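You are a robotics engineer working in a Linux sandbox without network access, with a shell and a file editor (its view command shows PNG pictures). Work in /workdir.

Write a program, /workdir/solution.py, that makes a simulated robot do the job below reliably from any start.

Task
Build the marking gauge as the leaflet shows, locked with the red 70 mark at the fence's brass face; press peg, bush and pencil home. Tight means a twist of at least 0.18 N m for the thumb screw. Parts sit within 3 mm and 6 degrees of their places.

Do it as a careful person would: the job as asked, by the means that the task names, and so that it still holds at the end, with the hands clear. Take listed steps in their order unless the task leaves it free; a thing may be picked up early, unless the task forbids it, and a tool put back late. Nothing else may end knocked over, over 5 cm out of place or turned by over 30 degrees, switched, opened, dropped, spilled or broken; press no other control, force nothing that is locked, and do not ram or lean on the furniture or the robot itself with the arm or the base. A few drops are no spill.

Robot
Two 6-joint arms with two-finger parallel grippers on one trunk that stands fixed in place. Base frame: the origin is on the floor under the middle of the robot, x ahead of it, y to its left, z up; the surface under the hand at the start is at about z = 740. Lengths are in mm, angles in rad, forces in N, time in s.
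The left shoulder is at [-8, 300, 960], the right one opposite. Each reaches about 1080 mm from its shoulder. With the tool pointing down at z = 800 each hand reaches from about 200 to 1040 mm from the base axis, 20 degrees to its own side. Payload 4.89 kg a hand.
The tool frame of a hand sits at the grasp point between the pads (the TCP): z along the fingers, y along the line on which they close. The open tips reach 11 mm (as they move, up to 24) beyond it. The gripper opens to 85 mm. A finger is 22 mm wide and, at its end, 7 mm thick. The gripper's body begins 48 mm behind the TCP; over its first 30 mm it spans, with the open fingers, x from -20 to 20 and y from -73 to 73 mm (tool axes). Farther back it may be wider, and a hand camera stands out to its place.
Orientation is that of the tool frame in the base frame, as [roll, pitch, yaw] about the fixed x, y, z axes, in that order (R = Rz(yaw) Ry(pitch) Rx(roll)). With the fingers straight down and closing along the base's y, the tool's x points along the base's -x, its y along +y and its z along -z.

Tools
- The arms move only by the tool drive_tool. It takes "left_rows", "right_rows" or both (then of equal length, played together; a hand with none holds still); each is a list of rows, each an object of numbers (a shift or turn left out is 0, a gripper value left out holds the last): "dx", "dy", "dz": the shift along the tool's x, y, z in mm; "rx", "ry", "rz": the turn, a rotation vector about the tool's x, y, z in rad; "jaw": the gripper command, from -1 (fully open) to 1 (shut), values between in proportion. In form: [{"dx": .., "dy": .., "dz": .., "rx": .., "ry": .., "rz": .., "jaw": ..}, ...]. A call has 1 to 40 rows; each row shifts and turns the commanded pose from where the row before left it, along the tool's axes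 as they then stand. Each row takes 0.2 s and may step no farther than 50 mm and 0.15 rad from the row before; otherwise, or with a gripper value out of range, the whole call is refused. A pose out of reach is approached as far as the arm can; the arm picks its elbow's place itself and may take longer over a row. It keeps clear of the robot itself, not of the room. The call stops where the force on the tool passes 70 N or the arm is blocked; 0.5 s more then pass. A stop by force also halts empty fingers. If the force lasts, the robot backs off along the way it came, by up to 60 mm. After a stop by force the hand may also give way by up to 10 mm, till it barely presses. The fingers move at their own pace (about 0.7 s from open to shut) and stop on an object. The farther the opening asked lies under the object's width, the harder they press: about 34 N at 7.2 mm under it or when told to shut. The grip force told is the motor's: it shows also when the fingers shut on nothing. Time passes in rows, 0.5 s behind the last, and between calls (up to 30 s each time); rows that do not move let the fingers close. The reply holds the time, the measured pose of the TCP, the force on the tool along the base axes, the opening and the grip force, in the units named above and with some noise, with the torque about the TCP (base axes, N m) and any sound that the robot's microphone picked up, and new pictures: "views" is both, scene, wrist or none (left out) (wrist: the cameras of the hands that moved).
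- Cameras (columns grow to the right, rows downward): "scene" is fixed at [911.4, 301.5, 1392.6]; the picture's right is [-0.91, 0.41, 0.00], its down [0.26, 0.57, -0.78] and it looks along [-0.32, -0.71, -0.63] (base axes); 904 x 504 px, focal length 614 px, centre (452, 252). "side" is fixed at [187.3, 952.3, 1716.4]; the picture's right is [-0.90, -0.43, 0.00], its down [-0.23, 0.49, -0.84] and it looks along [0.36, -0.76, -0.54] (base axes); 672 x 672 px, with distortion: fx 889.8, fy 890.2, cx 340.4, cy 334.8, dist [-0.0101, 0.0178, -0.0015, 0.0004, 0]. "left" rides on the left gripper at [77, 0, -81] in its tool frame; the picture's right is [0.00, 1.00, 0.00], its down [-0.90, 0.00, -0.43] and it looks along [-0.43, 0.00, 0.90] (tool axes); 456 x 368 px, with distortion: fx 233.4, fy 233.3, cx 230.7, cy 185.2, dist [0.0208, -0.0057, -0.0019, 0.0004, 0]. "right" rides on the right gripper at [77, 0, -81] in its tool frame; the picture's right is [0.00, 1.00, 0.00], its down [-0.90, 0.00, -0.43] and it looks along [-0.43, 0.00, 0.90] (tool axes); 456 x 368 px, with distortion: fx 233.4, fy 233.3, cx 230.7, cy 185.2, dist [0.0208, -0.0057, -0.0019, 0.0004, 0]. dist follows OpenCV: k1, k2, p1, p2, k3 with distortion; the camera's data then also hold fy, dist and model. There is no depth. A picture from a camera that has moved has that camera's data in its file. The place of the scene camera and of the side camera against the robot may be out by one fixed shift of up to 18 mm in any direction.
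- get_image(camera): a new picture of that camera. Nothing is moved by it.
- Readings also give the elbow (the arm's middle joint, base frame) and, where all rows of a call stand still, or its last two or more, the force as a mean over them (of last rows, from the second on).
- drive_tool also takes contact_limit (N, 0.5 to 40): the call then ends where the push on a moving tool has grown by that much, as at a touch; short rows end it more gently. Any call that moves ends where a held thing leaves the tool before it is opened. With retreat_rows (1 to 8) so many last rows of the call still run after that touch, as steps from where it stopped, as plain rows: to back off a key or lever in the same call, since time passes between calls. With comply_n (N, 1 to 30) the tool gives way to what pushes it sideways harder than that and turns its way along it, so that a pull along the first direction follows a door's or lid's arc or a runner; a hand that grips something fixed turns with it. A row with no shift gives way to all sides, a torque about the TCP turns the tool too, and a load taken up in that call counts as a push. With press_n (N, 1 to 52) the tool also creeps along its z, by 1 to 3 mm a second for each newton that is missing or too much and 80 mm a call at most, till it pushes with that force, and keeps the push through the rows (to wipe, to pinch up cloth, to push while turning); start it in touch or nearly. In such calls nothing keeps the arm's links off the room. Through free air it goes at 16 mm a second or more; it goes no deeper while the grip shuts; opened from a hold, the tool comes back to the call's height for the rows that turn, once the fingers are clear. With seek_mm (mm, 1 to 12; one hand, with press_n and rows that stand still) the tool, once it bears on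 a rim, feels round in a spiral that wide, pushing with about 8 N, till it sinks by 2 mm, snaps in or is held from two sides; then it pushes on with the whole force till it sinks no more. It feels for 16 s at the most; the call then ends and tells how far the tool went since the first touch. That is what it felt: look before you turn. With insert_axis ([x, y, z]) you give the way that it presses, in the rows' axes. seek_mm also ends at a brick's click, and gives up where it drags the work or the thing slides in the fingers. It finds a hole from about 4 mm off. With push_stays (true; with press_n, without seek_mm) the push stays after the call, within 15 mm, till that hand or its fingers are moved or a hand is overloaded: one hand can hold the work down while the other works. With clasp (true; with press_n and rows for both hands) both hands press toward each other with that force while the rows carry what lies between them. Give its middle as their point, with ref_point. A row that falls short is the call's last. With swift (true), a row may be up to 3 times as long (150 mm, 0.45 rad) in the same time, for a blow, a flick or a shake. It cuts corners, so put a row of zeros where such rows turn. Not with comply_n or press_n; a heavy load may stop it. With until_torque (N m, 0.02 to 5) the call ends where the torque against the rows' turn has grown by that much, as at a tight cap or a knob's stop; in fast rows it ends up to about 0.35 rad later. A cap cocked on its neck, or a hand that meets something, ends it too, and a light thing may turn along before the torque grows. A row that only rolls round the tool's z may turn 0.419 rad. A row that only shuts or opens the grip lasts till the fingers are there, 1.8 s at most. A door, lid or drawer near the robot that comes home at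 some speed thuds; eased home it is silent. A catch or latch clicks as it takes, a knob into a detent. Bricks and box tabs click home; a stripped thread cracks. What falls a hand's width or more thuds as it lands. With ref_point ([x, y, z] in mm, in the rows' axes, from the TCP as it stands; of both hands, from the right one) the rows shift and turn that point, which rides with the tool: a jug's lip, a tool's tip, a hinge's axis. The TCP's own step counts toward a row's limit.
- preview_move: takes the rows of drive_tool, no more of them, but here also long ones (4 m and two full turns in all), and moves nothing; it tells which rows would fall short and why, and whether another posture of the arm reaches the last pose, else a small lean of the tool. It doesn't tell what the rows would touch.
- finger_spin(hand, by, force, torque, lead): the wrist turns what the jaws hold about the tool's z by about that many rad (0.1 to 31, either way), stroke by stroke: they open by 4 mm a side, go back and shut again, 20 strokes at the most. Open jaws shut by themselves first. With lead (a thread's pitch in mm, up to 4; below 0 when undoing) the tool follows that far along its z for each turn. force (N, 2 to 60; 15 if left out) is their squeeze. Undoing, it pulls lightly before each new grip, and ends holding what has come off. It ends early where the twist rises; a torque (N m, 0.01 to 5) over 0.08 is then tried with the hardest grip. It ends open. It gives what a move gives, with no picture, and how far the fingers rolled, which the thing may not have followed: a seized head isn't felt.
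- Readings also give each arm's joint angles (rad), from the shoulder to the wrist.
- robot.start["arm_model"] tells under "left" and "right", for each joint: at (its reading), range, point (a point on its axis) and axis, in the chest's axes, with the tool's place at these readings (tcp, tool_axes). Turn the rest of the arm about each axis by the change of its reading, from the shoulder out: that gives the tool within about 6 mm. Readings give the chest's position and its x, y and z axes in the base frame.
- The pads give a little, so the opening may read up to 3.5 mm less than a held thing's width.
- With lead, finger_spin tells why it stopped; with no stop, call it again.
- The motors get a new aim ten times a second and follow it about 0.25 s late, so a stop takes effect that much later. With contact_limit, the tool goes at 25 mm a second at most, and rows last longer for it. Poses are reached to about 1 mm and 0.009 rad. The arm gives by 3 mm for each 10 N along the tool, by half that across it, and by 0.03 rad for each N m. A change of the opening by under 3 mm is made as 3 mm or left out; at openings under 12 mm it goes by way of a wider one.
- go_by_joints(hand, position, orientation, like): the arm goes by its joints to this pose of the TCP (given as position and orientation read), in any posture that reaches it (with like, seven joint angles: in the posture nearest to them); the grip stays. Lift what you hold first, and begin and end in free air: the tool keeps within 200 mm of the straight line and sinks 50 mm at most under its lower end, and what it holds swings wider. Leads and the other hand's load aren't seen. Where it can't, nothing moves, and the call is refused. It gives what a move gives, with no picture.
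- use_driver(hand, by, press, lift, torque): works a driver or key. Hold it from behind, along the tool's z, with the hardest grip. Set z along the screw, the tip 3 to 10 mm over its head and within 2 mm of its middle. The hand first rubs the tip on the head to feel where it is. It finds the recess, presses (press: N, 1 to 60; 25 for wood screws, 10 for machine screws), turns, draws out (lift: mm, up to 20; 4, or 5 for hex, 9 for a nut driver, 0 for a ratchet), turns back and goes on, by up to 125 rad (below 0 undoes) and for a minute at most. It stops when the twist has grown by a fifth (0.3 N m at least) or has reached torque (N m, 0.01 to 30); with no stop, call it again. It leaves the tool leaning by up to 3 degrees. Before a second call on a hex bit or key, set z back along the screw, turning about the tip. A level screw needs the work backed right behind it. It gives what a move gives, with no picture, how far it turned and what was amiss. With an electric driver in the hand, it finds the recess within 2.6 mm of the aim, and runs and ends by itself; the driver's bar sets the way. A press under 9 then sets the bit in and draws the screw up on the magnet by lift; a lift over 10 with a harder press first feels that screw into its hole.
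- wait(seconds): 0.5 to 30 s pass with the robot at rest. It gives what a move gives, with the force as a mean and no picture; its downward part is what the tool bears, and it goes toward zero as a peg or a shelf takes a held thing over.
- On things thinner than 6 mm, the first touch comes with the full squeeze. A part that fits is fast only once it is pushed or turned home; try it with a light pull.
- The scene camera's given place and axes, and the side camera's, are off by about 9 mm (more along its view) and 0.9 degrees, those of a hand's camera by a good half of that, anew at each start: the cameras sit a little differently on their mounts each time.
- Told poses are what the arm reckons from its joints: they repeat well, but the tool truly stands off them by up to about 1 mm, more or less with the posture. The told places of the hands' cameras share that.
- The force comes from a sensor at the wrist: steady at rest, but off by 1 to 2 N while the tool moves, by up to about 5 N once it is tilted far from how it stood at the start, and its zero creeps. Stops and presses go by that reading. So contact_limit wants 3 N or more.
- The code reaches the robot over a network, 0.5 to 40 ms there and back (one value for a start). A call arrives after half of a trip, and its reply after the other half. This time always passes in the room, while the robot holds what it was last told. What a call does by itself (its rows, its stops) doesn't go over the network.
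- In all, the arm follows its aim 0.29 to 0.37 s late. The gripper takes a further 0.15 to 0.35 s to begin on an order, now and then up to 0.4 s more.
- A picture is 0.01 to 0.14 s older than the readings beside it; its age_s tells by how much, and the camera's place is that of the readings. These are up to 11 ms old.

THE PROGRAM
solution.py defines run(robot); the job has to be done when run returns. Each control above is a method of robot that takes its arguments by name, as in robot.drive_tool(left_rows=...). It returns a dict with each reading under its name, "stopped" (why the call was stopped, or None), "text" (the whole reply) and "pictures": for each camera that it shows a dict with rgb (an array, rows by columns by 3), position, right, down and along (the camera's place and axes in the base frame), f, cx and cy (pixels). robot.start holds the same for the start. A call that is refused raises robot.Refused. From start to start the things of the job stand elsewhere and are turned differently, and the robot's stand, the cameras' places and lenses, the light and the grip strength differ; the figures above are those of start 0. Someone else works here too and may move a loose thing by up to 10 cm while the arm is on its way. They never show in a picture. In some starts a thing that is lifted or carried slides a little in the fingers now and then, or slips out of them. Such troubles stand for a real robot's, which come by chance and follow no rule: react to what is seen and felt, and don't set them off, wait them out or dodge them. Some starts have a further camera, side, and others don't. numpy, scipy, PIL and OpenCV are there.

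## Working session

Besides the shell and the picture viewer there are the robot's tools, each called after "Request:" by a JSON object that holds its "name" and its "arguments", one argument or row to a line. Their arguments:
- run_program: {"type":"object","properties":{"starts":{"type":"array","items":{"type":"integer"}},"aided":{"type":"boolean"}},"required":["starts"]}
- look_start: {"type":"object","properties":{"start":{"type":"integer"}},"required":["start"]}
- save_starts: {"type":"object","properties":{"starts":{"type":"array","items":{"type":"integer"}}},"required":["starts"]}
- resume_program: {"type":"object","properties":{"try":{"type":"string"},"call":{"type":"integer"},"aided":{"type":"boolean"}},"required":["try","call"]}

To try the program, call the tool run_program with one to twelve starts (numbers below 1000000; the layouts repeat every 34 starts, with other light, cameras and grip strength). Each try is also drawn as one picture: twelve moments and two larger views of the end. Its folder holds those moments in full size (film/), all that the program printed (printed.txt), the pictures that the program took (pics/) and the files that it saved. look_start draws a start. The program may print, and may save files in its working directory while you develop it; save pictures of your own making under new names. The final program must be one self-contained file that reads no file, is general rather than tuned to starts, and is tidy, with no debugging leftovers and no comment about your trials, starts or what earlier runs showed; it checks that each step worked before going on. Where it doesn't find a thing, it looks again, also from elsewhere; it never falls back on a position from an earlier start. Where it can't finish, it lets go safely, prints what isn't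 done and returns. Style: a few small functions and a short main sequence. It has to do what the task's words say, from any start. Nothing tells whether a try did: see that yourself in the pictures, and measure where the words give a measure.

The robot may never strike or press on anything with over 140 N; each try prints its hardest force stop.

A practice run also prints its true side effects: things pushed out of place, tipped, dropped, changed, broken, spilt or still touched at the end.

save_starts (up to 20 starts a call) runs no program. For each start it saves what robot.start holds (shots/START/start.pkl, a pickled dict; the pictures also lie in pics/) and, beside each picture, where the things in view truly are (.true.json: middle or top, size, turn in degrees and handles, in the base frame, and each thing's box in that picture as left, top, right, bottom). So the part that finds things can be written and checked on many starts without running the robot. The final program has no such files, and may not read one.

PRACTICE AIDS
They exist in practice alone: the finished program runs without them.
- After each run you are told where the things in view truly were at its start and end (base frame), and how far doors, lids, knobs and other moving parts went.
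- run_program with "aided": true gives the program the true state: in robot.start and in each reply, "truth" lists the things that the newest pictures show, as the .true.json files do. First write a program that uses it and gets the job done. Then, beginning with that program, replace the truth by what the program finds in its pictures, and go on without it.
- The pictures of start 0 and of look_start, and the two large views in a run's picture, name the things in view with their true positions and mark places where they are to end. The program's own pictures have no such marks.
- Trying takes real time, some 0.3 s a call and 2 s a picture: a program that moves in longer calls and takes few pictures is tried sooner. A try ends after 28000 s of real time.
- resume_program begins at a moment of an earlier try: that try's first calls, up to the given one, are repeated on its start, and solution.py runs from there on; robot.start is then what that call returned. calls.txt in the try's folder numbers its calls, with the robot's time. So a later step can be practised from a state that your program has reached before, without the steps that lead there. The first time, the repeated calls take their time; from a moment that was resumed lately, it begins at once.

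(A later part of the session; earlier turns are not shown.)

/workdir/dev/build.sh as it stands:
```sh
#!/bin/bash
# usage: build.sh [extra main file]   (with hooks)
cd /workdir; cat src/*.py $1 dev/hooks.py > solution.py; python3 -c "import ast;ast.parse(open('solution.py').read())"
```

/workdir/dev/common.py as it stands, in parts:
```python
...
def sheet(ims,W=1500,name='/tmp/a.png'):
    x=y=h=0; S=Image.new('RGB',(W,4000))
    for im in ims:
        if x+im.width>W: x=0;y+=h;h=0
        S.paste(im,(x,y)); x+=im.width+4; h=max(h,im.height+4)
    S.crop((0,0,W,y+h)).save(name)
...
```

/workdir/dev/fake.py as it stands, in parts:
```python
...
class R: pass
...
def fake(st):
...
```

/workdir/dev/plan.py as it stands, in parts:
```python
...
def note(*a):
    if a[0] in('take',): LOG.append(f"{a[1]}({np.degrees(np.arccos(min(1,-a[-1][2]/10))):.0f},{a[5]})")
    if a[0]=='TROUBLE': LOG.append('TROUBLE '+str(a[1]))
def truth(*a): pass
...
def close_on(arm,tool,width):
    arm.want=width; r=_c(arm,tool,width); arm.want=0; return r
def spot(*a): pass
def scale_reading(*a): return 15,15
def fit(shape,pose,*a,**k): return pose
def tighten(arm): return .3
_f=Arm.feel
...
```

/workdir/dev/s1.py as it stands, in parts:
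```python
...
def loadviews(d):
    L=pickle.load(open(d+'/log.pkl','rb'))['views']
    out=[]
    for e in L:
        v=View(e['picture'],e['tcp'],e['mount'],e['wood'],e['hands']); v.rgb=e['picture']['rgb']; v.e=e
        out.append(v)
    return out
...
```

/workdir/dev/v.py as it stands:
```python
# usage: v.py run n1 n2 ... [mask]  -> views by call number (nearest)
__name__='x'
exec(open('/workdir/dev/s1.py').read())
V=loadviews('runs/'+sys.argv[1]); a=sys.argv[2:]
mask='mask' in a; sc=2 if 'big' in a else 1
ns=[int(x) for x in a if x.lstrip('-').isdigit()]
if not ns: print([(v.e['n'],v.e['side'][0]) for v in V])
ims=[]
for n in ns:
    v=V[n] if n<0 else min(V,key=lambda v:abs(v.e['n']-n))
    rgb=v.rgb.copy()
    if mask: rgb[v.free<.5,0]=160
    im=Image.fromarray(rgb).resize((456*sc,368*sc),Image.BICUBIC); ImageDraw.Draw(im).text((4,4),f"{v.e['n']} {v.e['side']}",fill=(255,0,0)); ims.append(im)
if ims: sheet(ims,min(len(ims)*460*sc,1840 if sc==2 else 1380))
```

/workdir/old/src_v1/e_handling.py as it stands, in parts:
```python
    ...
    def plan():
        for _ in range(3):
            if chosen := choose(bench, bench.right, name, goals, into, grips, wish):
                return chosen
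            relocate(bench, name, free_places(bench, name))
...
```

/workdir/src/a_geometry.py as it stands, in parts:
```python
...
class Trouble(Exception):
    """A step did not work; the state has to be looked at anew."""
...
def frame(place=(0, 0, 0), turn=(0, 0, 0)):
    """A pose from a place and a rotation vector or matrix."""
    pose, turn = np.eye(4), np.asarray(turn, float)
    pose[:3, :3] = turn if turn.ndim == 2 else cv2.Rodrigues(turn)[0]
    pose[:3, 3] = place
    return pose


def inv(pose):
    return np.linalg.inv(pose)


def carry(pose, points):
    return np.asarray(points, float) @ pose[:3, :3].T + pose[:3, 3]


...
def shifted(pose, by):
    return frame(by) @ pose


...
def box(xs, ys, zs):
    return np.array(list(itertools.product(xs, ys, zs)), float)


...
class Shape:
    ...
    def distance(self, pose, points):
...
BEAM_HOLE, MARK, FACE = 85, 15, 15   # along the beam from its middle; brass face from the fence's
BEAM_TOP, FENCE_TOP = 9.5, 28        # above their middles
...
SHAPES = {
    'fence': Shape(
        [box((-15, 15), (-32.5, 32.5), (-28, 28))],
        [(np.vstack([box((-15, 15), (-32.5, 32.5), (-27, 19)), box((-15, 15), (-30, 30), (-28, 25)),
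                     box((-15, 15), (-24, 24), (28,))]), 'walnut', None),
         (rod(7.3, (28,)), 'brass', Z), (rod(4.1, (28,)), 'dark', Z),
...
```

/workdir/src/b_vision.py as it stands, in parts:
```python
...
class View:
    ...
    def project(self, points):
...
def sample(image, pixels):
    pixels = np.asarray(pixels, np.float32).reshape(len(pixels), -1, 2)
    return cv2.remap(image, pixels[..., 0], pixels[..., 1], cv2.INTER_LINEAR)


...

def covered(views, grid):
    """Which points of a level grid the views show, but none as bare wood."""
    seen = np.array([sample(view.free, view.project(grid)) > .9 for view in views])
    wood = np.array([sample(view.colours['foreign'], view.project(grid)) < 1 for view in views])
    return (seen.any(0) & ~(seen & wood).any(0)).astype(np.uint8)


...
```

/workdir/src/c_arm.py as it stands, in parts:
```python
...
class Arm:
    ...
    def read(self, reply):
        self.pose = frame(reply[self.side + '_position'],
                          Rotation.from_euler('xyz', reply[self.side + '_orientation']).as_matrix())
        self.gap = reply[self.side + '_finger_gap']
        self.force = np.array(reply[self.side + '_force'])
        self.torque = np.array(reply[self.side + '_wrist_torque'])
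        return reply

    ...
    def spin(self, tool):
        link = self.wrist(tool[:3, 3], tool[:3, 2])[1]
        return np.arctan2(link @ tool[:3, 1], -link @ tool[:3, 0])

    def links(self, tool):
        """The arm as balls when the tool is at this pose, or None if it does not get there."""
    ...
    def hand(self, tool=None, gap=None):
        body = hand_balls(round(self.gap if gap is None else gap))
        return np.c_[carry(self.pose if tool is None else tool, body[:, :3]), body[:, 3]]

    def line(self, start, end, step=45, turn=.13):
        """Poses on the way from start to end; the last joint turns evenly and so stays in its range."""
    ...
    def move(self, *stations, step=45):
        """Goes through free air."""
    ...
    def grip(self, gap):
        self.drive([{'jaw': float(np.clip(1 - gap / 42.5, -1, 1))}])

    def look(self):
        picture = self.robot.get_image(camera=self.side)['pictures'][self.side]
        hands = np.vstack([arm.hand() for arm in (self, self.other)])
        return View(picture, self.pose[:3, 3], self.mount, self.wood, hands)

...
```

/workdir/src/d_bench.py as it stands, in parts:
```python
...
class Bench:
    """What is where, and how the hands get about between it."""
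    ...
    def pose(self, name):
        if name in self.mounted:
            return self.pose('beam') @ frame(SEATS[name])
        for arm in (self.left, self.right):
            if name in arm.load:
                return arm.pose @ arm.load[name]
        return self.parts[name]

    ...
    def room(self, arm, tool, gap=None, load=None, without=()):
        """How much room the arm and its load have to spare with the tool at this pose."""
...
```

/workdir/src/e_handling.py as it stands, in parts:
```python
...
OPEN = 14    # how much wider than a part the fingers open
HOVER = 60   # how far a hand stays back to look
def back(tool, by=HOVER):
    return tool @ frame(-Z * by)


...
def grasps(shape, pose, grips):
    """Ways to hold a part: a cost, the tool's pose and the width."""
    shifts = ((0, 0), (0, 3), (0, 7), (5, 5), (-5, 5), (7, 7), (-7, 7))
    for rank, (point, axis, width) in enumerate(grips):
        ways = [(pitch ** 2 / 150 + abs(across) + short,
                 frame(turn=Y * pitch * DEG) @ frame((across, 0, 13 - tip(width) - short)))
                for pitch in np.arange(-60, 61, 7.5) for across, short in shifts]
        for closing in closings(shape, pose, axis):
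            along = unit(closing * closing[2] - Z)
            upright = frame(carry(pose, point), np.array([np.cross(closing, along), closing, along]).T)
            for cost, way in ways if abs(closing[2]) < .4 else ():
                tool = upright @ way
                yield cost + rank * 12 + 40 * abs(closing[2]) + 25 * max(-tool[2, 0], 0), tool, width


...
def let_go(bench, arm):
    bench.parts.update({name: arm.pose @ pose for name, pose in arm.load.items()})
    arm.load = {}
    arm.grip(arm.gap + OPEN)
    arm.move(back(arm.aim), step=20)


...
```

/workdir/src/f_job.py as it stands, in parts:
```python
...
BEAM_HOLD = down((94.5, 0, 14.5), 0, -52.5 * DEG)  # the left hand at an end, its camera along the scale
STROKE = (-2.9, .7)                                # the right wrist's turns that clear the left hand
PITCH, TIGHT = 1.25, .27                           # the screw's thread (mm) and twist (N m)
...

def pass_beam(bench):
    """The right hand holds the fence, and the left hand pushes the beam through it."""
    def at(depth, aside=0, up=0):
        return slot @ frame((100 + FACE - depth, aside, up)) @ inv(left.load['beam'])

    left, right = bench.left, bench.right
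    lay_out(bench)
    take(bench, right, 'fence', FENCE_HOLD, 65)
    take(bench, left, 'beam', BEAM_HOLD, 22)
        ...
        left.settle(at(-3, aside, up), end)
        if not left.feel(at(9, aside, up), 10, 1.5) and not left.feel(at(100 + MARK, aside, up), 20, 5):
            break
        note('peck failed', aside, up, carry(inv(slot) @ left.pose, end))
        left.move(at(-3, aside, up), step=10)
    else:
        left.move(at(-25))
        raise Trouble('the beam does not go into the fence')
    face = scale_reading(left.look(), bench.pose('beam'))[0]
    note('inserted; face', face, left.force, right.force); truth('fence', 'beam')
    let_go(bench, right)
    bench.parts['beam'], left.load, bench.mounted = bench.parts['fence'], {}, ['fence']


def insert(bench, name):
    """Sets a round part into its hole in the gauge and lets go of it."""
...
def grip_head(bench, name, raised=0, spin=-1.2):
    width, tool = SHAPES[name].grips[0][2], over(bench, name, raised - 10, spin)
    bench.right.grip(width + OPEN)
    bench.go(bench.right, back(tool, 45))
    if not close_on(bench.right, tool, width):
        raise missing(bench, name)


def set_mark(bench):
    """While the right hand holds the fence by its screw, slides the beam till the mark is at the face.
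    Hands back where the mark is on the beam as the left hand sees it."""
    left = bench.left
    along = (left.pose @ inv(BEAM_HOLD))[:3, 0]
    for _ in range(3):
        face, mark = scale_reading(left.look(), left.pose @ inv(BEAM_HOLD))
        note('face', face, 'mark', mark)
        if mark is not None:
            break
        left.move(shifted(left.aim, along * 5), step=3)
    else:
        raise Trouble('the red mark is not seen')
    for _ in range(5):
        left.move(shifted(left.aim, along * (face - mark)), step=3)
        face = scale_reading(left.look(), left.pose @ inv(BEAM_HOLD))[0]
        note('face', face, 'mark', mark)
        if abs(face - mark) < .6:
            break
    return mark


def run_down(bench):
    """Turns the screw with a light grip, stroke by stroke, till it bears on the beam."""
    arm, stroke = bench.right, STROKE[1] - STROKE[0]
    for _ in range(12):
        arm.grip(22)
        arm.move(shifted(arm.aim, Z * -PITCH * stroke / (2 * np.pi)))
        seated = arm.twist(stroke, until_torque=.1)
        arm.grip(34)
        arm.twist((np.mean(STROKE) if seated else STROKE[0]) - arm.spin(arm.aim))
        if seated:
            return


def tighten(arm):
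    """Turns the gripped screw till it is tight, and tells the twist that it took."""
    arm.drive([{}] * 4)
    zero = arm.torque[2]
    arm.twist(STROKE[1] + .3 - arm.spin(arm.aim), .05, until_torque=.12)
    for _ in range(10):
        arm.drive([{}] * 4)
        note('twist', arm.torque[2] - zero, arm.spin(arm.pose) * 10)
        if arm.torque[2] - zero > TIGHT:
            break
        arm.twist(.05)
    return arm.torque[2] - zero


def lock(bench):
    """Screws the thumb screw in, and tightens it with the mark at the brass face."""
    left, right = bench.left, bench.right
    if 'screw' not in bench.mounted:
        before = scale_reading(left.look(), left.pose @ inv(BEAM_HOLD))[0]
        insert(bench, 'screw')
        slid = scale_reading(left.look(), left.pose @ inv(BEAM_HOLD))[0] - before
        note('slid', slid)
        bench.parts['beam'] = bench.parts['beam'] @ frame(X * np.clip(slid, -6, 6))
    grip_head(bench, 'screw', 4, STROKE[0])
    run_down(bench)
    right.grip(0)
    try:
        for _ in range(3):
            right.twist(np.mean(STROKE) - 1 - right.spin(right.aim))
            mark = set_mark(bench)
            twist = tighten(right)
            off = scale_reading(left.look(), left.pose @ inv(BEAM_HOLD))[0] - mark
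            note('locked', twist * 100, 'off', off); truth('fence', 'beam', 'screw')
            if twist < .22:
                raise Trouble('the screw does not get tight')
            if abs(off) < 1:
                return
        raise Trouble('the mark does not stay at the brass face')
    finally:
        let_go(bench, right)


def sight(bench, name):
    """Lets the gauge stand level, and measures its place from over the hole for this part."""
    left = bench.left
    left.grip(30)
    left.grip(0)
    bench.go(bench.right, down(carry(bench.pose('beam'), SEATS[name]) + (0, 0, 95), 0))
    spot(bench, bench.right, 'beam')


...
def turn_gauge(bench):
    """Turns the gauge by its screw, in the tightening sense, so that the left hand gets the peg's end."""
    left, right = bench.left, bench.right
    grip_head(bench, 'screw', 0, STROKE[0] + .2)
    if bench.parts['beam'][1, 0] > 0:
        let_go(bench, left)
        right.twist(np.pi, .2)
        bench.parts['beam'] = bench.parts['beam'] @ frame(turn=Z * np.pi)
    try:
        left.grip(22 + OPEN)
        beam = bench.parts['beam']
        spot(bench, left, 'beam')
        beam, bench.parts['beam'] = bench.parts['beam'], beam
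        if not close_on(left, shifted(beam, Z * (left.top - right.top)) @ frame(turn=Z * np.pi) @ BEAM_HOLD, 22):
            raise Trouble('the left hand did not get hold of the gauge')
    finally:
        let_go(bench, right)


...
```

View /tmp/a.png

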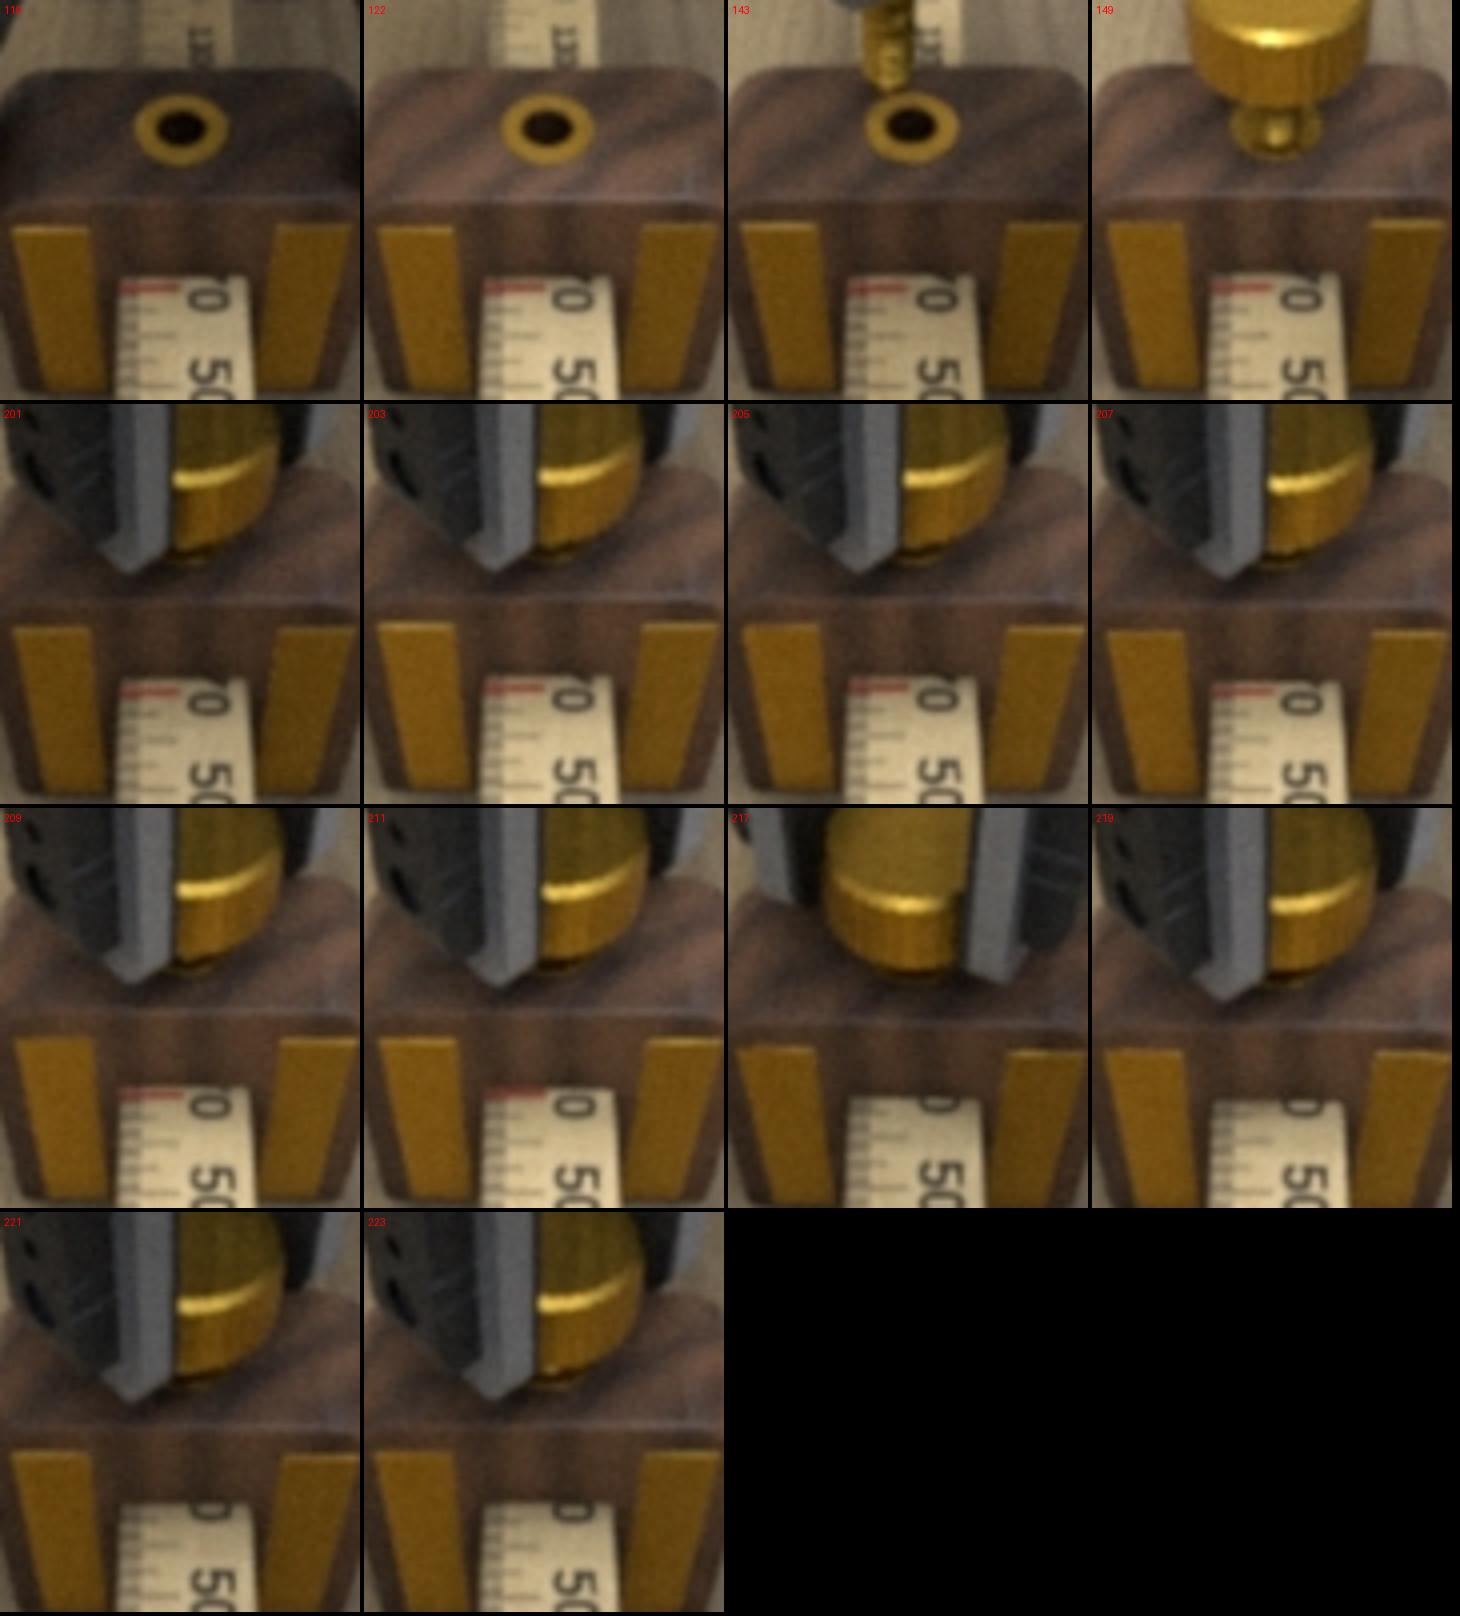

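```bash
cd /workdir && cat dev/s1.py | head -30; cat > dev/e2.py <<'EOF'
__name__='x'
exec(open('/workdir/dev/s1.py').read())
def reading(view, beam):
    xs = np.arange(MARK + 25, MARK - 20, -.25)
    pixels = view.project(carry(beam, box(xs, np.arange(-9, 10), [BEAM_TOP]))).reshape(len(xs), -1, 2)
    red, green = (np.exp(sample(view.log[..., i] - view.wood[i], pixels).astype(float)) for i in (0, 1))
    light = np.percentile(green[:, 8:], 80, axis=1)
    level = (np.median(light[:20]) + light.min()) / 2
    face = xs[np.argmax(light < level)]
    tint = (red - green) / np.median(light[:20])
    tint = tint[:, 1:6].mean(1) - tint[:, 11:].mean(1)
    weights = np.maximum(tint - tint.max() / 2, 0)
    return face, xs @ weights / weights.sum(), tint.max()
for run,lo,hi in (('029_start31',119,234),('029_start33',119,345)):
  for v in loadviews('runs/'+run):
    if lo<=v.e['n']<=hi and v.e['side']=='left':
        t=v.e['truth']; beam=v.e['tool']@inv(BEAM_HOLD); f,m,p=reading(v,beam)
        print(v.e['n'],f'face {f:.2f} mark {m:.2f} diff {f-m:.2f} peak {p:.2f} true',t['gauge fence']['centre'][1]-t['gauge beam']['centre'][1],t['gauge fence']['centre'][2]-t['gauge beam']['centre'][2])
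EOF
python3 dev/e2.py
```

```text
exec(open('/workdir/dev/common.py').read())
def loadviews(d):
    L=pickle.load(open(d+'/log.pkl','rb'))['views']
    out=[]
    for e in L:
        v=View(e['picture'],e['tcp'],e['mount'],e['wood'],e['hands']); v.rgb=e['picture']['rgb']; v.e=e
        out.append(v)
    return out
def mosaic(views,top,xs,ys,f,step=2):
    grid=level_grid(xs,ys,top,step); vals=[];ws=[]
    for v in views:
        px=v.project(grid); fr=sample(v.free,px)>.9
        ray=grid-v.pose[:3,3]; w=fr*(np.abs(ray[...,2])/np.linalg.norm(ray,axis=-1))**12
        vals.append(sample(f(v),px)); ws.append(w)
    vals=np.array(vals,float); ws=np.array(ws); 
    b=ws.argmax(0); i,j=np.indices(b.shape)
    return vals[b,i,j]*( (ws.max(0)>0) if vals.ndim==3 else (ws.max(0)>0)[...,None])
if __name__=='__main__':
    ims=[]
    for st in (0,3,8,21,26,29):
        V=loadviews(f'runs/006_start{st}'); top=V[-1].e['top']; peg=truth0(st)['peg']['centre']
        m=mosaic(V[8:],top,(peg[0]-450,peg[0]+300),(peg[1]-250,peg[1]+700),lambda v:v.rgb)
        ims.append(Image.fromarray(m[::-1,::-1].astype(np.uint8)))
    sheet(ims,1450)
119 face 16.25 mark 15.53 diff 0.72 peak 0.07 true 1.0 0.0
122 face 16.00 mark 15.50 diff 0.50 peak 0.07 true 1.0 0.0
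143 face 16.00 mark 15.53 diff 0.47 peak 0.07 true 1.0 0.0
148 face 16.00 mark 15.31 diff 0.69 peak 0.15 true 0.0 0.0
207 face 16.75 mark 15.36 diff 1.39 peak 0.15 true 0.0 1.0
209 face 16.50 mark 15.31 diff 1.19 peak 0.17 true 0.0 1.0
211 face 15.00 mark 15.57 diff -0.57 peak 0.17 true -1.0 1.0
213 face 14.75 mark 15.57 diff -0.82 peak 0.16 true -1.0 1.0
215 face 14.25 mark 15.61 diff -1.36 peak 0.17 true -1.0 1.0
217 face 14.00 mark 15.48 diff -1.48 peak 0.17 true -1.0 1.0
219 face 14.25 mark 15.52 diff -1.27 peak 0.17 true -1.0 1.0
221 face 15.25 mark 15.50 diff -0.25 peak 0.16 true -1.0 1.0
233 face 18.25 mark 15.70 diff 2.55 peak 0.09 true 1.0 1.0
119 face 14.00 mark 15.49 diff -1.49 peak 0.15 true -1.0 0.0
122 face 15.25 mark 15.39 diff -0.14 peak 0.15 true -2.0 0.0
143 face 13.50 mark 15.54 diff -2.04 peak 0.18 true -3.0 0.0
149 face 13.00 mark 15.34 diff -2.34 peak 0.18 true -3.0 0.0
201 face 13.75 mark 15.48 diff -1.73 peak 0.16 true -2.0 1.0
203 face 15.00 mark 15.46 diff -0.46 peak 0.15 true -2.0 1.0
205 face 16.50 mark 15.44 diff 1.06 peak 0.14 true -1.0 1.0
207 face 16.25 mark 15.43 diff 0.82 peak 0.13 true -1.0 1.0
209 face 16.50 mark 15.24 diff 1.26 peak 0.13 true 0.0 1.0
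211 face 15.75 mark 14.95 diff 0.80 peak 0.15 true 0.0 1.0
217 face 18.25 mark 16.30 diff 1.95 peak 0.02 true 3.0 1.0
219 face 18.25 mark 19.50 diff -1.25 peak 0.02 true 3.0 1.0
221 face 18.25 mark 18.47 diff -0.22 peak 0.01 true 3.0 1.0
223 face 18.00 mark 31.67 diff -13.67 peak 0.02 true 2.0 1.0
243 face 14.00 mark 15.69 diff -1.69 peak 0.15 true -2.0 1.0
245 face 14.00 mark 15.62 diff -1.62 peak 0.15 true -2.0 1.0
247 face 13.25 mark 15.64 diff -2.39 peak 0.16 true -3.0 1.0
249 face 16.00 mark 15.47 diff 0.53 peak 0.15 true -2.0 0.0
251 face 15.50 mark 14.97 diff 0.53 peak 0.17 true -1.0 1.0
253 face 15.25 mark 14.36 diff 0.89 peak 0.17 true -1.0 1.0
265 face 18.75 mark 8.07 diff 10.68 peak 0.02 true 3.0 1.0
267 face 18.25 mark 12.09 diff 6.16 peak 0.02 true 3.0 1.0
269 face 18.25 mark 12.89 diff 5.36 peak 0.02 true 2.0 0.0
271 face 18.50 mark 14.73 diff 3.77 peak 0.01 true 2.0 0.0
285 face 16.50 mark 15.83 diff 0.67 peak 0.13 true 0.0 1.0
304 face 8.50 mark 3.46 diff 5.04 peak 0.19 true -7.0 2.0
310 face 4.00 mark 10.61 diff -6.61 peak 0.17 true -7.0 1.0
328 face 4.00 mark 10.65 diff -6.65 peak 0.17 true -7.0 1.0
330 face 4.25 mark 10.13 diff -5.88 peak 0.17 true -7.0 0.0
332 face 4.00 mark 8.89 diff -4.89 peak 0.15 true -5.0 0.0
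334 face 5.25 mark 8.34 diff -3.09 peak 0.17 true -4.0 1.0
336 face 10.00 mark 11.58 diff -1.58 peak 0.18 true -2.0 1.0
338 face 12.75 mark 11.74 diff 1.01 peak 0.16 true -1.0 1.0
```

```bash
cd /workdir && cat > dev/e2.py <<'EOF'
__name__='x'
exec(open('/workdir/dev/s1.py').read())
def reading(view, beam):
    xs = np.arange(MARK + 25, MARK - 20, -.2)
    pixels = view.project(carry(beam, box(xs, np.arange(-9, 10), [BEAM_TOP]))).reshape(len(xs), -1, 2)
    red, green = (np.exp(sample(view.log[..., i], pixels)) for i in (0, 1))
    light = np.percentile(red, 80, axis=1)
    face = xs[np.argmax(light < (np.median(light[:25]) + light.min()) / 2)]
    tint = red / np.median(red[:25]) - green / np.median(green[:25])
    tint = tint[:, 1:6].mean(1) - tint[:, 11:].mean(1)
    weights = np.maximum(tint - tint.max() / 2, 0)
    return face, xs @ weights / weights.sum(), tint.max()
out=[]
for run,lo,hi in (('029_start31',119,234),('029_start33',119,345)):
  for v in loadviews('runs/'+run):
    if lo<=v.e['n']<=hi and v.e['side']=='left':
        t=v.e['truth']; beam=v.e['tool']@inv(BEAM_HOLD); f,m,p=reading(v,beam)
        out.append((t['gauge fence']['centre'][1]-t['gauge beam']['centre'][1],f'{f-m:.1f}/{p:.2f}/{f:.1f}'))
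for k in sorted({o[0] for o in out}): print(k,' '.join(o[1] for o in out if o[0]==k))
EOF
python3 dev/e2.py
```

```text
-7.0 1.1/0.20/4.6 -6.0/0.18/4.6 -6.3/0.17/4.4 -4.9/0.17/5.2
-5.0 -4.7/0.16/4.2
-4.0 -3.7/0.17/4.6
-3.0 -1.9/0.20/13.6 -1.9/0.19/13.4 -2.3/0.18/13.4
-2.0 0.4/0.16/15.8 -1.7/0.18/13.8 0.3/0.17/15.8 -1.9/0.17/13.8 -1.6/0.17/14.0 -0.1/0.17/15.4 -1.2/0.19/10.4
-1.0 0.2/0.18/15.8 0.4/0.18/16.0 -1.0/0.19/14.6 -1.3/0.18/14.2 -0.5/0.18/15.0 0.9/0.17/16.4 -1.5/0.18/14.0 0.5/0.16/16.0 -0.0/0.15/15.4 0.0/0.19/15.0 0.6/0.19/15.0 1.3/0.17/13.0
0.0 0.9/0.17/16.2 1.2/0.17/16.6 1.1/0.19/16.4 0.7/0.15/16.0 1.1/0.16/16.0 0.8/0.15/16.6
1.0 0.6/0.08/16.2 0.7/0.08/16.2 0.5/0.08/16.0 0.9/0.11/16.6
2.0 -14.7/0.02/17.6 4.5/0.02/18.0 3.4/0.02/18.2
3.0 0.9/0.02/17.2 -4.5/0.02/19.0 -2.2/0.02/18.2 8.9/0.02/18.2 3.9/0.02/18.0
```

```bash
cd /workdir && cat > dev/e3.py <<'EOF'
__name__='x'
exec(open('/workdir/dev/s1.py').read())
ims=[]
for run,ns in (('029_start31',(119,148,207,211,217,233)),('029_start33',(119,122,149,205,211,217))):
  for v in loadviews('runs/'+run):
    if v.e['n'] in ns and v.e['side']=='left':
        t=v.e['truth']; beam=v.e['tool']@inv(BEAM_HOLD)
        xs = np.arange(MARK + 15, MARK - 10, -.125); ys=np.arange(-14,14,.125)
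        px = v.project(carry(beam, box(xs, ys, [BEAM_TOP]))).reshape(len(xs), -1, 2)
        im=Image.fromarray(np.clip(sample(v.rgb,px)[::-1]*1.3,0,255).astype(np.uint8)); d=ImageDraw.Draw(im); d.text((2,2),f"{v.e['n']} true {t['gauge fence']['centre'][1]-t['gauge beam']['centre'][1]}",fill=(0,255,255)); d.line((0,80,12,80),fill=(0,255,0)); ims.append(im)
sheet(ims,1370)
EOF
python3 dev/e3.py
```

```text
(no output)
```

View /tmp/a.png

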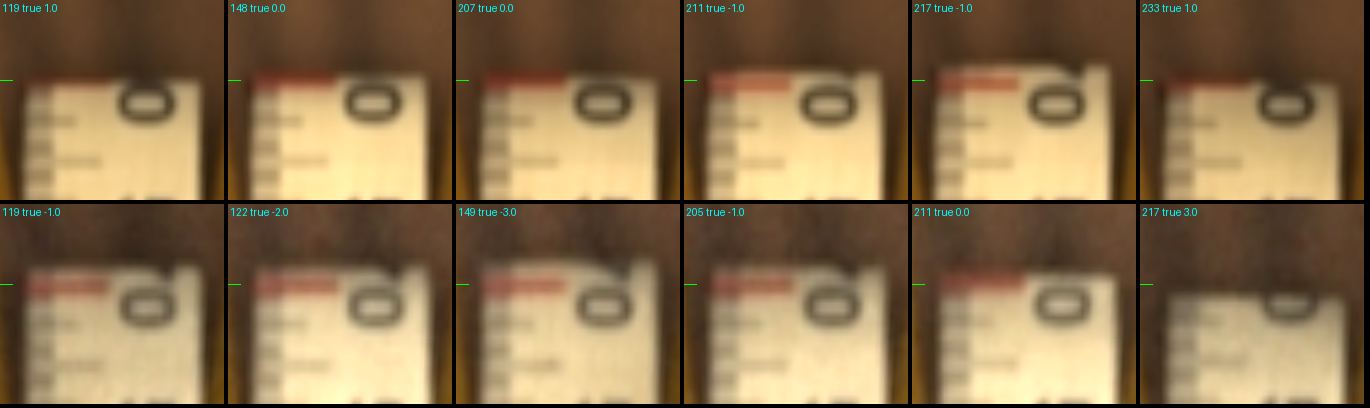

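```bash
cd /workdir && python3 - <<'EOF'
s=open('dev/e2.py').read()
a=s.index('def reading'); b=s.index('out=[]')
s=s[:a]+'''def reading(view, beam):
    def peak(profile):
        weights = np.maximum(profile - profile.max() / 2, 0)
        return xs @ weights / weights.sum()

    xs = np.arange(MARK + 25, MARK - 20, -.2)
    pixels = view.project(carry(beam, box(xs, np.arange(-9, 10), [BEAM_TOP]))).reshape(len(xs), -1, 2)
    red, green = (np.exp(sample(view.log[..., i], pixels)) for i in (0, 1))
    face = peak(-np.gradient(np.log(np.percentile(red, 85, axis=1))))
    tint = red / np.median(red[:25]) - green / np.median(green[:25])
    tint = tint[:, 1:6].mean(1) - tint[:, 11:].mean(1)
    return face, peak(tint), tint.max()
'''+s[b:]
open('dev/e2.py','w').write(s)
EOF
python3 dev/e2.py
```

```text
-7.0 -3.2/0.20/0.3 -8.1/0.18/2.5 -7.9/0.17/2.8 -7.3/0.17/2.8
-5.0 -6.1/0.16/2.7
-4.0 -5.0/0.17/3.4
-3.0 -3.0/0.20/12.6 -3.0/0.19/12.3 -3.2/0.18/12.4
-2.0 -2.1/0.16/13.3 -2.9/0.18/12.6 -2.6/0.17/12.9 -3.4/0.17/12.3 -3.3/0.17/12.4 -2.7/0.17/12.8 -2.7/0.19/8.9
-1.0 -1.7/0.18/13.9 -1.9/0.18/13.7 -2.3/0.19/13.3 -2.0/0.18/13.4 -2.1/0.18/13.5 -1.8/0.17/13.7 -2.4/0.18/13.1 -2.3/0.16/13.2 -2.3/0.15/13.2 -2.3/0.19/12.7 -1.7/0.19/12.7 -1.8/0.17/9.9
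0.0 -0.1/0.17/15.3 0.0/0.17/15.4 -0.5/0.19/14.8 -2.3/0.15/13.0 -0.9/0.16/14.0 -0.4/0.15/15.4
1.0 -0.1/0.08/15.4 -0.0/0.08/15.5 -0.1/0.08/15.4 0.0/0.11/15.8
2.0 -16.1/0.02/16.1 3.2/0.02/16.7 2.0/0.02/16.8
3.0 0.3/0.02/16.6 -6.9/0.02/16.6 -4.0/0.02/16.4 7.6/0.02/16.9 2.6/0.02/16.7
```

```bash
cd /workdir && python3 - <<'EOF'
import re
s=open('src/b_vision.py').read()
a=s.index('def scale_reading'); b=s.index('def covered')
s=s[:a]+'''def mark_error(view, beam):
    """How far the red mark has gone past the fence's brass face. If it is hidden, at least 1.5."""
    def peak(profile):
        weights = np.maximum(profile - profile.max() / 2, 0) * (np.abs(xs - xs[profile.argmax()]) < 2)
        return xs @ weights / weights.sum()

    xs = np.arange(MARK + 25, MARK - 20, -.2)
    pixels = view.project(carry(beam, box(xs, np.arange(-9, 10), [BEAM_TOP]))).reshape(len(xs), -1, 2)
    red, green = (np.exp(sample(view.log[..., i], pixels)) for i in (0, 1))
    face = peak(-np.gradient(np.log(np.percentile(red, 85, axis=1)))) + .8   # the view goes a little into the slot
    tint = red / np.median(red[:25]) - green / np.median(green[:25])
    tint = (tint[:, 1:6].mean(1) - tint[:, 11:].mean(1)) * (xs > face - 2)
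    note('      mark', round(face, 1), round(peak(tint), 1), round(float(tint.max()), 2))
    return face - peak(tint) if tint.max() > .07 else max(face - MARK - .5, 1.5)


'''+s[b:]
open('src/b_vision.py','w').write(s)

s=open('src/f_job.py').read()
s=s.replace('''    face = scale_reading(left.look(), bench.pose('beam'))[0]
    note('inserted; face', face, left.force, right.force); truth('fence', 'beam')
''','''    set_mark(bench)
    note('inserted', left.force, right.force); truth('fence', 'beam')
''')
a=s.index('def set_mark'); b=s.index('def tighten')
s=s[:a]+'''def run_down(bench):
    """Turns the screw with a light grip till it bears on the beam. The turning draws the fence to
    the hand's axis, so the mark is set anew at each stroke."""
    arm, stroke = bench.right, STROKE[1] - STROKE[0]
    for _ in range(12):
        arm.grip(22)
        set_mark(bench)
        arm.move(shifted(arm.aim, Z * -PITCH * stroke / (2 * np.pi)))
        seated = arm.twist(stroke, until_torque=.1)
        arm.grip(34)
        arm.twist((np.mean(STROKE) if seated else STROKE[0]) - arm.spin(arm.aim))
        if seated:
            return


def slacken(arm):
    """Undoes the screw till the beam slides freely."""
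    for end in (STROKE[1], STROKE[1], STROKE[0]):
        turn = STROKE[0] - arm.spin(arm.aim)
        arm.grip(0)
        arm.twist(turn)
        arm.grip(34)
        arm.move(shifted(arm.aim, Z * -PITCH * turn / (2 * np.pi)))
        arm.twist(end - STROKE[0])


'''+s[b:]
a=s.index('def lock'); b=s.index('def sight')
s=s[:a]+'''def lock(bench):
    """Screws the thumb screw in, and tightens it with the mark at the brass face."""
    arm = bench.right
    if 'screw' not in bench.mounted:
        insert(bench, 'screw')
        slid = read_mark(bench)
        note('slid', slid)
        bench.parts['beam'] = bench.parts['beam'] @ frame(X * np.clip(slid, -6, 6))
    grip_head(bench, 'screw', 4, STROKE[0])
    try:
        for _ in range(3):
            run_down(bench)
            twist, off = tighten(arm), read_mark(bench)
            note('locked', twist * 100, 'off', off); truth('fence', 'beam', 'screw')
            if twist < .22:
                raise Trouble('the screw does not get tight')
            if abs(off) < 1.4:
                return
            slacken(arm)
        raise Trouble('the mark does not stay at the brass face')
    finally:
        let_go(bench, arm)


'''+s[b:]
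s=s.replace('''    """Turns the gripped screw till it is tight, and tells the twist that it took."""
''','''    """Turns the screw with the hardest grip till it is tight, and tells the twist that it took."""
    arm.grip(0)
''')
s=s.replace('''def pass_beam(bench):''','''def read_mark(bench):
    return mark_error(bench.left.look(), bench.left.pose @ inv(BEAM_HOLD))


def set_mark(bench):
    """While the right hand holds the fence, slides the beam so that the mark just shows at the face."""
    left, off = bench.left, read_mark(bench) + .3
    if abs(off) > .6:
        left.move(shifted(left.aim, (left.pose @ inv(BEAM_HOLD))[:3, 0] * off), step=3)


def pass_beam(bench):''')
s=s.replace('''        beam = bench.parts['beam']
        spot(bench, left, 'beam')
        beam, bench.parts['beam'] = bench.parts['beam'], beam
        if not close_on(left, shifted(beam, Z * (left.top - right.top)) @ frame(turn=Z * np.pi) @ BEAM_HOLD, 22):
''','''        spot(bench, left, 'beam')
        beam = shifted(bench.parts['beam'], Z * (left.top - right.top))
        if not close_on(left, beam @ frame(turn=Z * np.pi) @ BEAM_HOLD, 22):
''')
open('src/f_job.py','w').write(s)
s=open('dev/plan.py').read()
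s=s.replace("def scale_reading(*a): return 15,15","def mark_error(*a): return 0")
open('dev/plan.py','w').write(s)
EOF
dev/build.sh; cat > dev/q1.py <<'EOF'
# planner debugging on a saved state
__name__='x'
exec(open('/workdir/dev/fake.py').read())
def load(path):
    r=R(); r.start=pickle.load(open('/workdir/shots/0/start.pkl','rb')); st=pickle.load(open(path,'rb')); b=Bench(r)
    vars(b).update(st['extra'])
    for a in (b.left,b.right): vars(a).update(st['arms'][a.side])
    return b
EOF
cat > dev/q2.py <<'EOF'
exec(open('/workdir/dev/q1.py').read())
b=load('runs/029_start33/step1.state'); print(b.planes,b.parts['holder'][:3,3])
f=fake(33); print(f.planes)
name='bush'; pose=b.parts[name]; n=0; best=[]
for cost,tool,width in grasps(SHAPES[name],pose,SHAPES[name].grips):
    arm=b.right; wide=width+OPEN
    r=min(min(b.room(arm, shifted(tool, Z * up), width, {}, (name,)) for up in (0, 25, 50)),min(b.room(arm, back(tool, by), wide, {})-by/15 for by in (0, 15, 35, HOVER)))
    best.append((r,cost,tool[:3,2]*10,tool[:3,1]*10,width))
for x in sorted(best,key=lambda x:-x[0])[:10]: print(x)
EOF
OMP_NUM_THREADS=1 python3 dev/q2.py
```

```text
[(array([ 465.3, -694.3,  740.1]), array([-0.,  1.,  0.])), (array([ 833.3, -492.3,  740.1]), array([-0.8,  0. ,  0.5]))] [ 735.3 -552.3  776.1]
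[(array([ 735., -694.,  740.]), array([0., 1., 0.])), (array([ 835., -363.,  740.]), array([-0.8,  0. ,  0.5]))]
(np.float64(-0.6311873045018048), np.float64(39.65690465198355), array([ 2.2, -1.9, -9.6]), array([ 2. ,  9.7, -1.4]), 29)
(np.float64(-1.211889088373892), np.float64(44.596311228330535), array([ 3.5, -2.1, -9.1]), array([ 2. ,  9.7, -1.4]), 29)
(np.float64(-1.211889088373892), np.float64(35.128718058772286), array([ 3.5, -2.1, -9.1]), array([-2. , -9.7,  1.4]), 29)
(np.float64(-1.3901337040619808), np.float64(35.35793777772801), array([ 1. , -1.7, -9.8]), array([ 2. ,  9.7, -1.4]), 29)
(np.float64(-1.5350236148185106), np.float64(28.35793777772801), array([ 1. , -1.7, -9.8]), array([ 2. ,  9.7, -1.4]), 29)
(np.float64(-2.424079550600891), np.float64(32.65690465198355), array([ 2.2, -1.9, -9.6]), array([ 2. ,  9.7, -1.4]), 29)
(np.float64(-2.4392051361260885), np.float64(35.35793777772801), array([ 1. , -1.7, -9.8]), array([ 2. ,  9.7, -1.4]), 29)
(np.float64(-2.8514483879194588), np.float64(31.35793777772801), array([ 1. , -1.7, -9.8]), array([ 2. ,  9.7, -1.4]), 29)
(np.float64(-3.055203647655344), np.float64(35.65690465198355), array([ 2.2, -1.9, -9.6]), array([ 2. ,  9.7, -1.4]), 29)
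(np.float64(-3.1744036499085952), np.float64(40.596311228330535), array([ 3.5, -2.1, -9.1]), array([ 2. ,  9.7, -1.4]), 29)
```

```bash
cd /workdir && cat >> dev/q2.py <<'EOF'
for cost,tool,width in grasps(SHAPES[name],pose,SHAPES[name].grips):
  if abs(cost-39.6569)<1e-3 and abs(tool[0,2]-.22)<.01 and tool[1,1]>0:
    for by in (0,15,35,60):
        t=back(tool,by); body=np.vstack([arm.hand(t,width+14),arm.links(t)]); P,r=body[:,:3],body[:,3]
        print(by,'bench',(P[:,2]-b.top-1.5-r).min().round(1),[((P-p)@n-4-r/5-r).min().round(1) for p,n in b.planes],{k:(SHAPES[k].distance(b.pose(k),P)-1.5-r).min().round(1) for k in ('holder','peg','pencil','bush')})
EOF
OMP_NUM_THREADS=1 python3 dev/q2.py | tail -8; python3 dev/v.py 029_start33 22 24 big
```

```text
0 bench -3.8 [np.float64(8.0), np.float64(32.8)] {'holder': np.float64(-0.8), 'peg': np.float64(10.6), 'pencil': np.float64(5.1), 'bush': np.float64(3.5)}
15 bench 10.6 [np.float64(10.5), np.float64(43.5)] {'holder': np.float64(2.3), 'peg': np.float64(15.3), 'pencil': np.float64(2.6), 'bush': np.float64(7.8)}
35 bench 29.7 [np.float64(13.9), np.float64(57.8)] {'holder': np.float64(2.6), 'peg': np.float64(17.5), 'pencil': np.float64(0.0), 'bush': np.float64(19.2)}
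60 bench 53.6 [np.float64(18.1), np.float64(75.7)] {'holder': np.float64(17.7), 'peg': np.float64(18.6), 'pencil': np.float64(4.6), 'bush': np.float64(41.9)}
0 bench -0.2 [np.float64(5.1), np.float64(23.5)] {'holder': np.float64(11.4), 'peg': np.float64(21.2), 'pencil': np.float64(16.4), 'bush': np.float64(3.9)}
15 bench 14.1 [np.float64(7.6), np.float64(34.2)] {'holder': np.float64(16.0), 'peg': np.float64(25.3), 'pencil': np.float64(15.0), 'bush': np.float64(8.2)}
35 bench 33.3 [np.float64(11.0), np.float64(48.5)] {'holder': np.float64(16.2), 'peg': np.float64(28.5), 'pencil': np.float64(13.4), 'bush': np.float64(19.2)}
60 bench 57.2 [np.float64(15.2), np.float64(66.4)] {'holder': np.float64(25.4), 'peg': np.float64(29.4), 'pencil': np.float64(15.9), 'bush': np.float64(42.0)}
```

View /tmp/a.png

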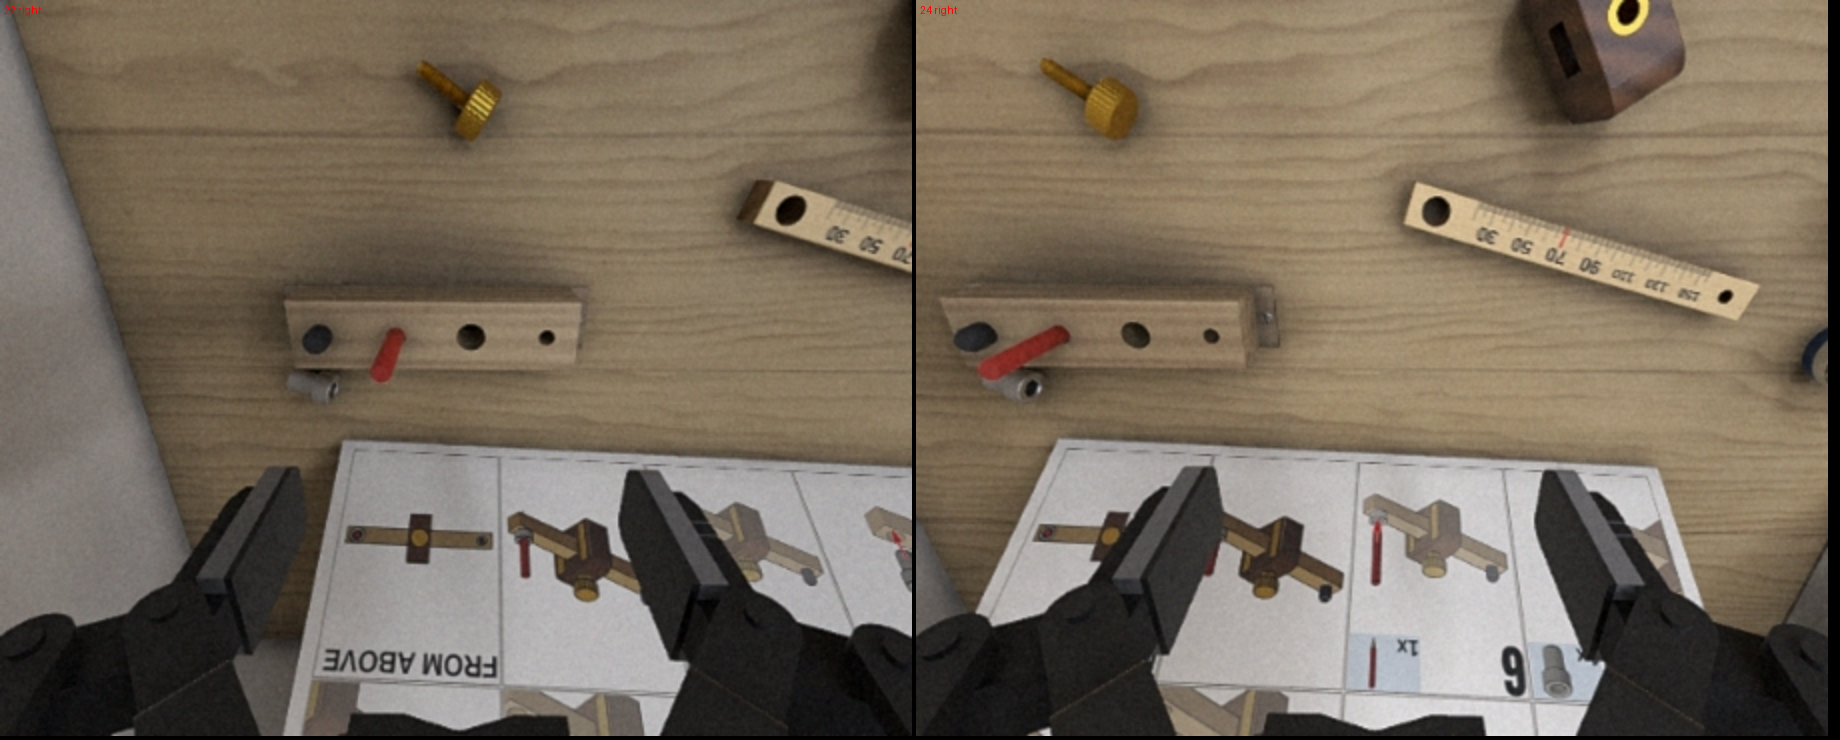

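```bash
cd /workdir && python3 - <<'EOF'
s=open('src/e_handling.py').read()
s=s.replace('''    shifts = ((0, 0), (0, 3), (0, 7), (5, 5), (-5, 5), (7, 7), (-7, 7))
''','''    shifts = [*itertools.product([0], (0, 3, 5, 7, 9)), *itertools.product((6, -6), (5, 7.5))]
''')
open('src/e_handling.py','w').write(s)
EOF
export OMP_NUM_THREADS=1; python3 dev/plan.py 33 5 29 20 32 12; dev/build.sh
```

```text
33 fence(0,65) beam(0,22) fence(0,65) beam(52,22) screw(45,26) peg(8,14) bush(17,29) bush(38,21) pencil(0,10) rows 296s cpu 3s
5 fence(0,65) beam(0,22) fence(0,65) beam(52,22) screw(30,26) peg(15,14) bush(52,15) bush(30,21) pencil(8,10) rows 287s cpu 13s
29 beam(0,22) fence(0,65) fence(0,65) beam(52,22) screw(38,40) screw(45,26) peg(8,14) bush(37,21) pencil(0,10) rows 295s cpu 3s
20 beam(0,22) fence(0,65) fence(0,65) beam(52,22) screw(30,26) screw(45,26) peg(15,14) bush(37,21) pencil(0,10) rows 296s cpu 3s
32 fence(0,65) beam(0,22) fence(0,65) beam(52,22) screw(0,26) screw(38,26) peg(15,14) bush(0,21) bush(38,21) pencil(0,10) rows 309s cpu 4s
12 fence(0,65) beam(0,22) fence(0,65) beam(52,22) screw(45,26) peg(8,14) bush(0,21) bush(38,21) pencil(0,10) rows 290s cpu 3s
```

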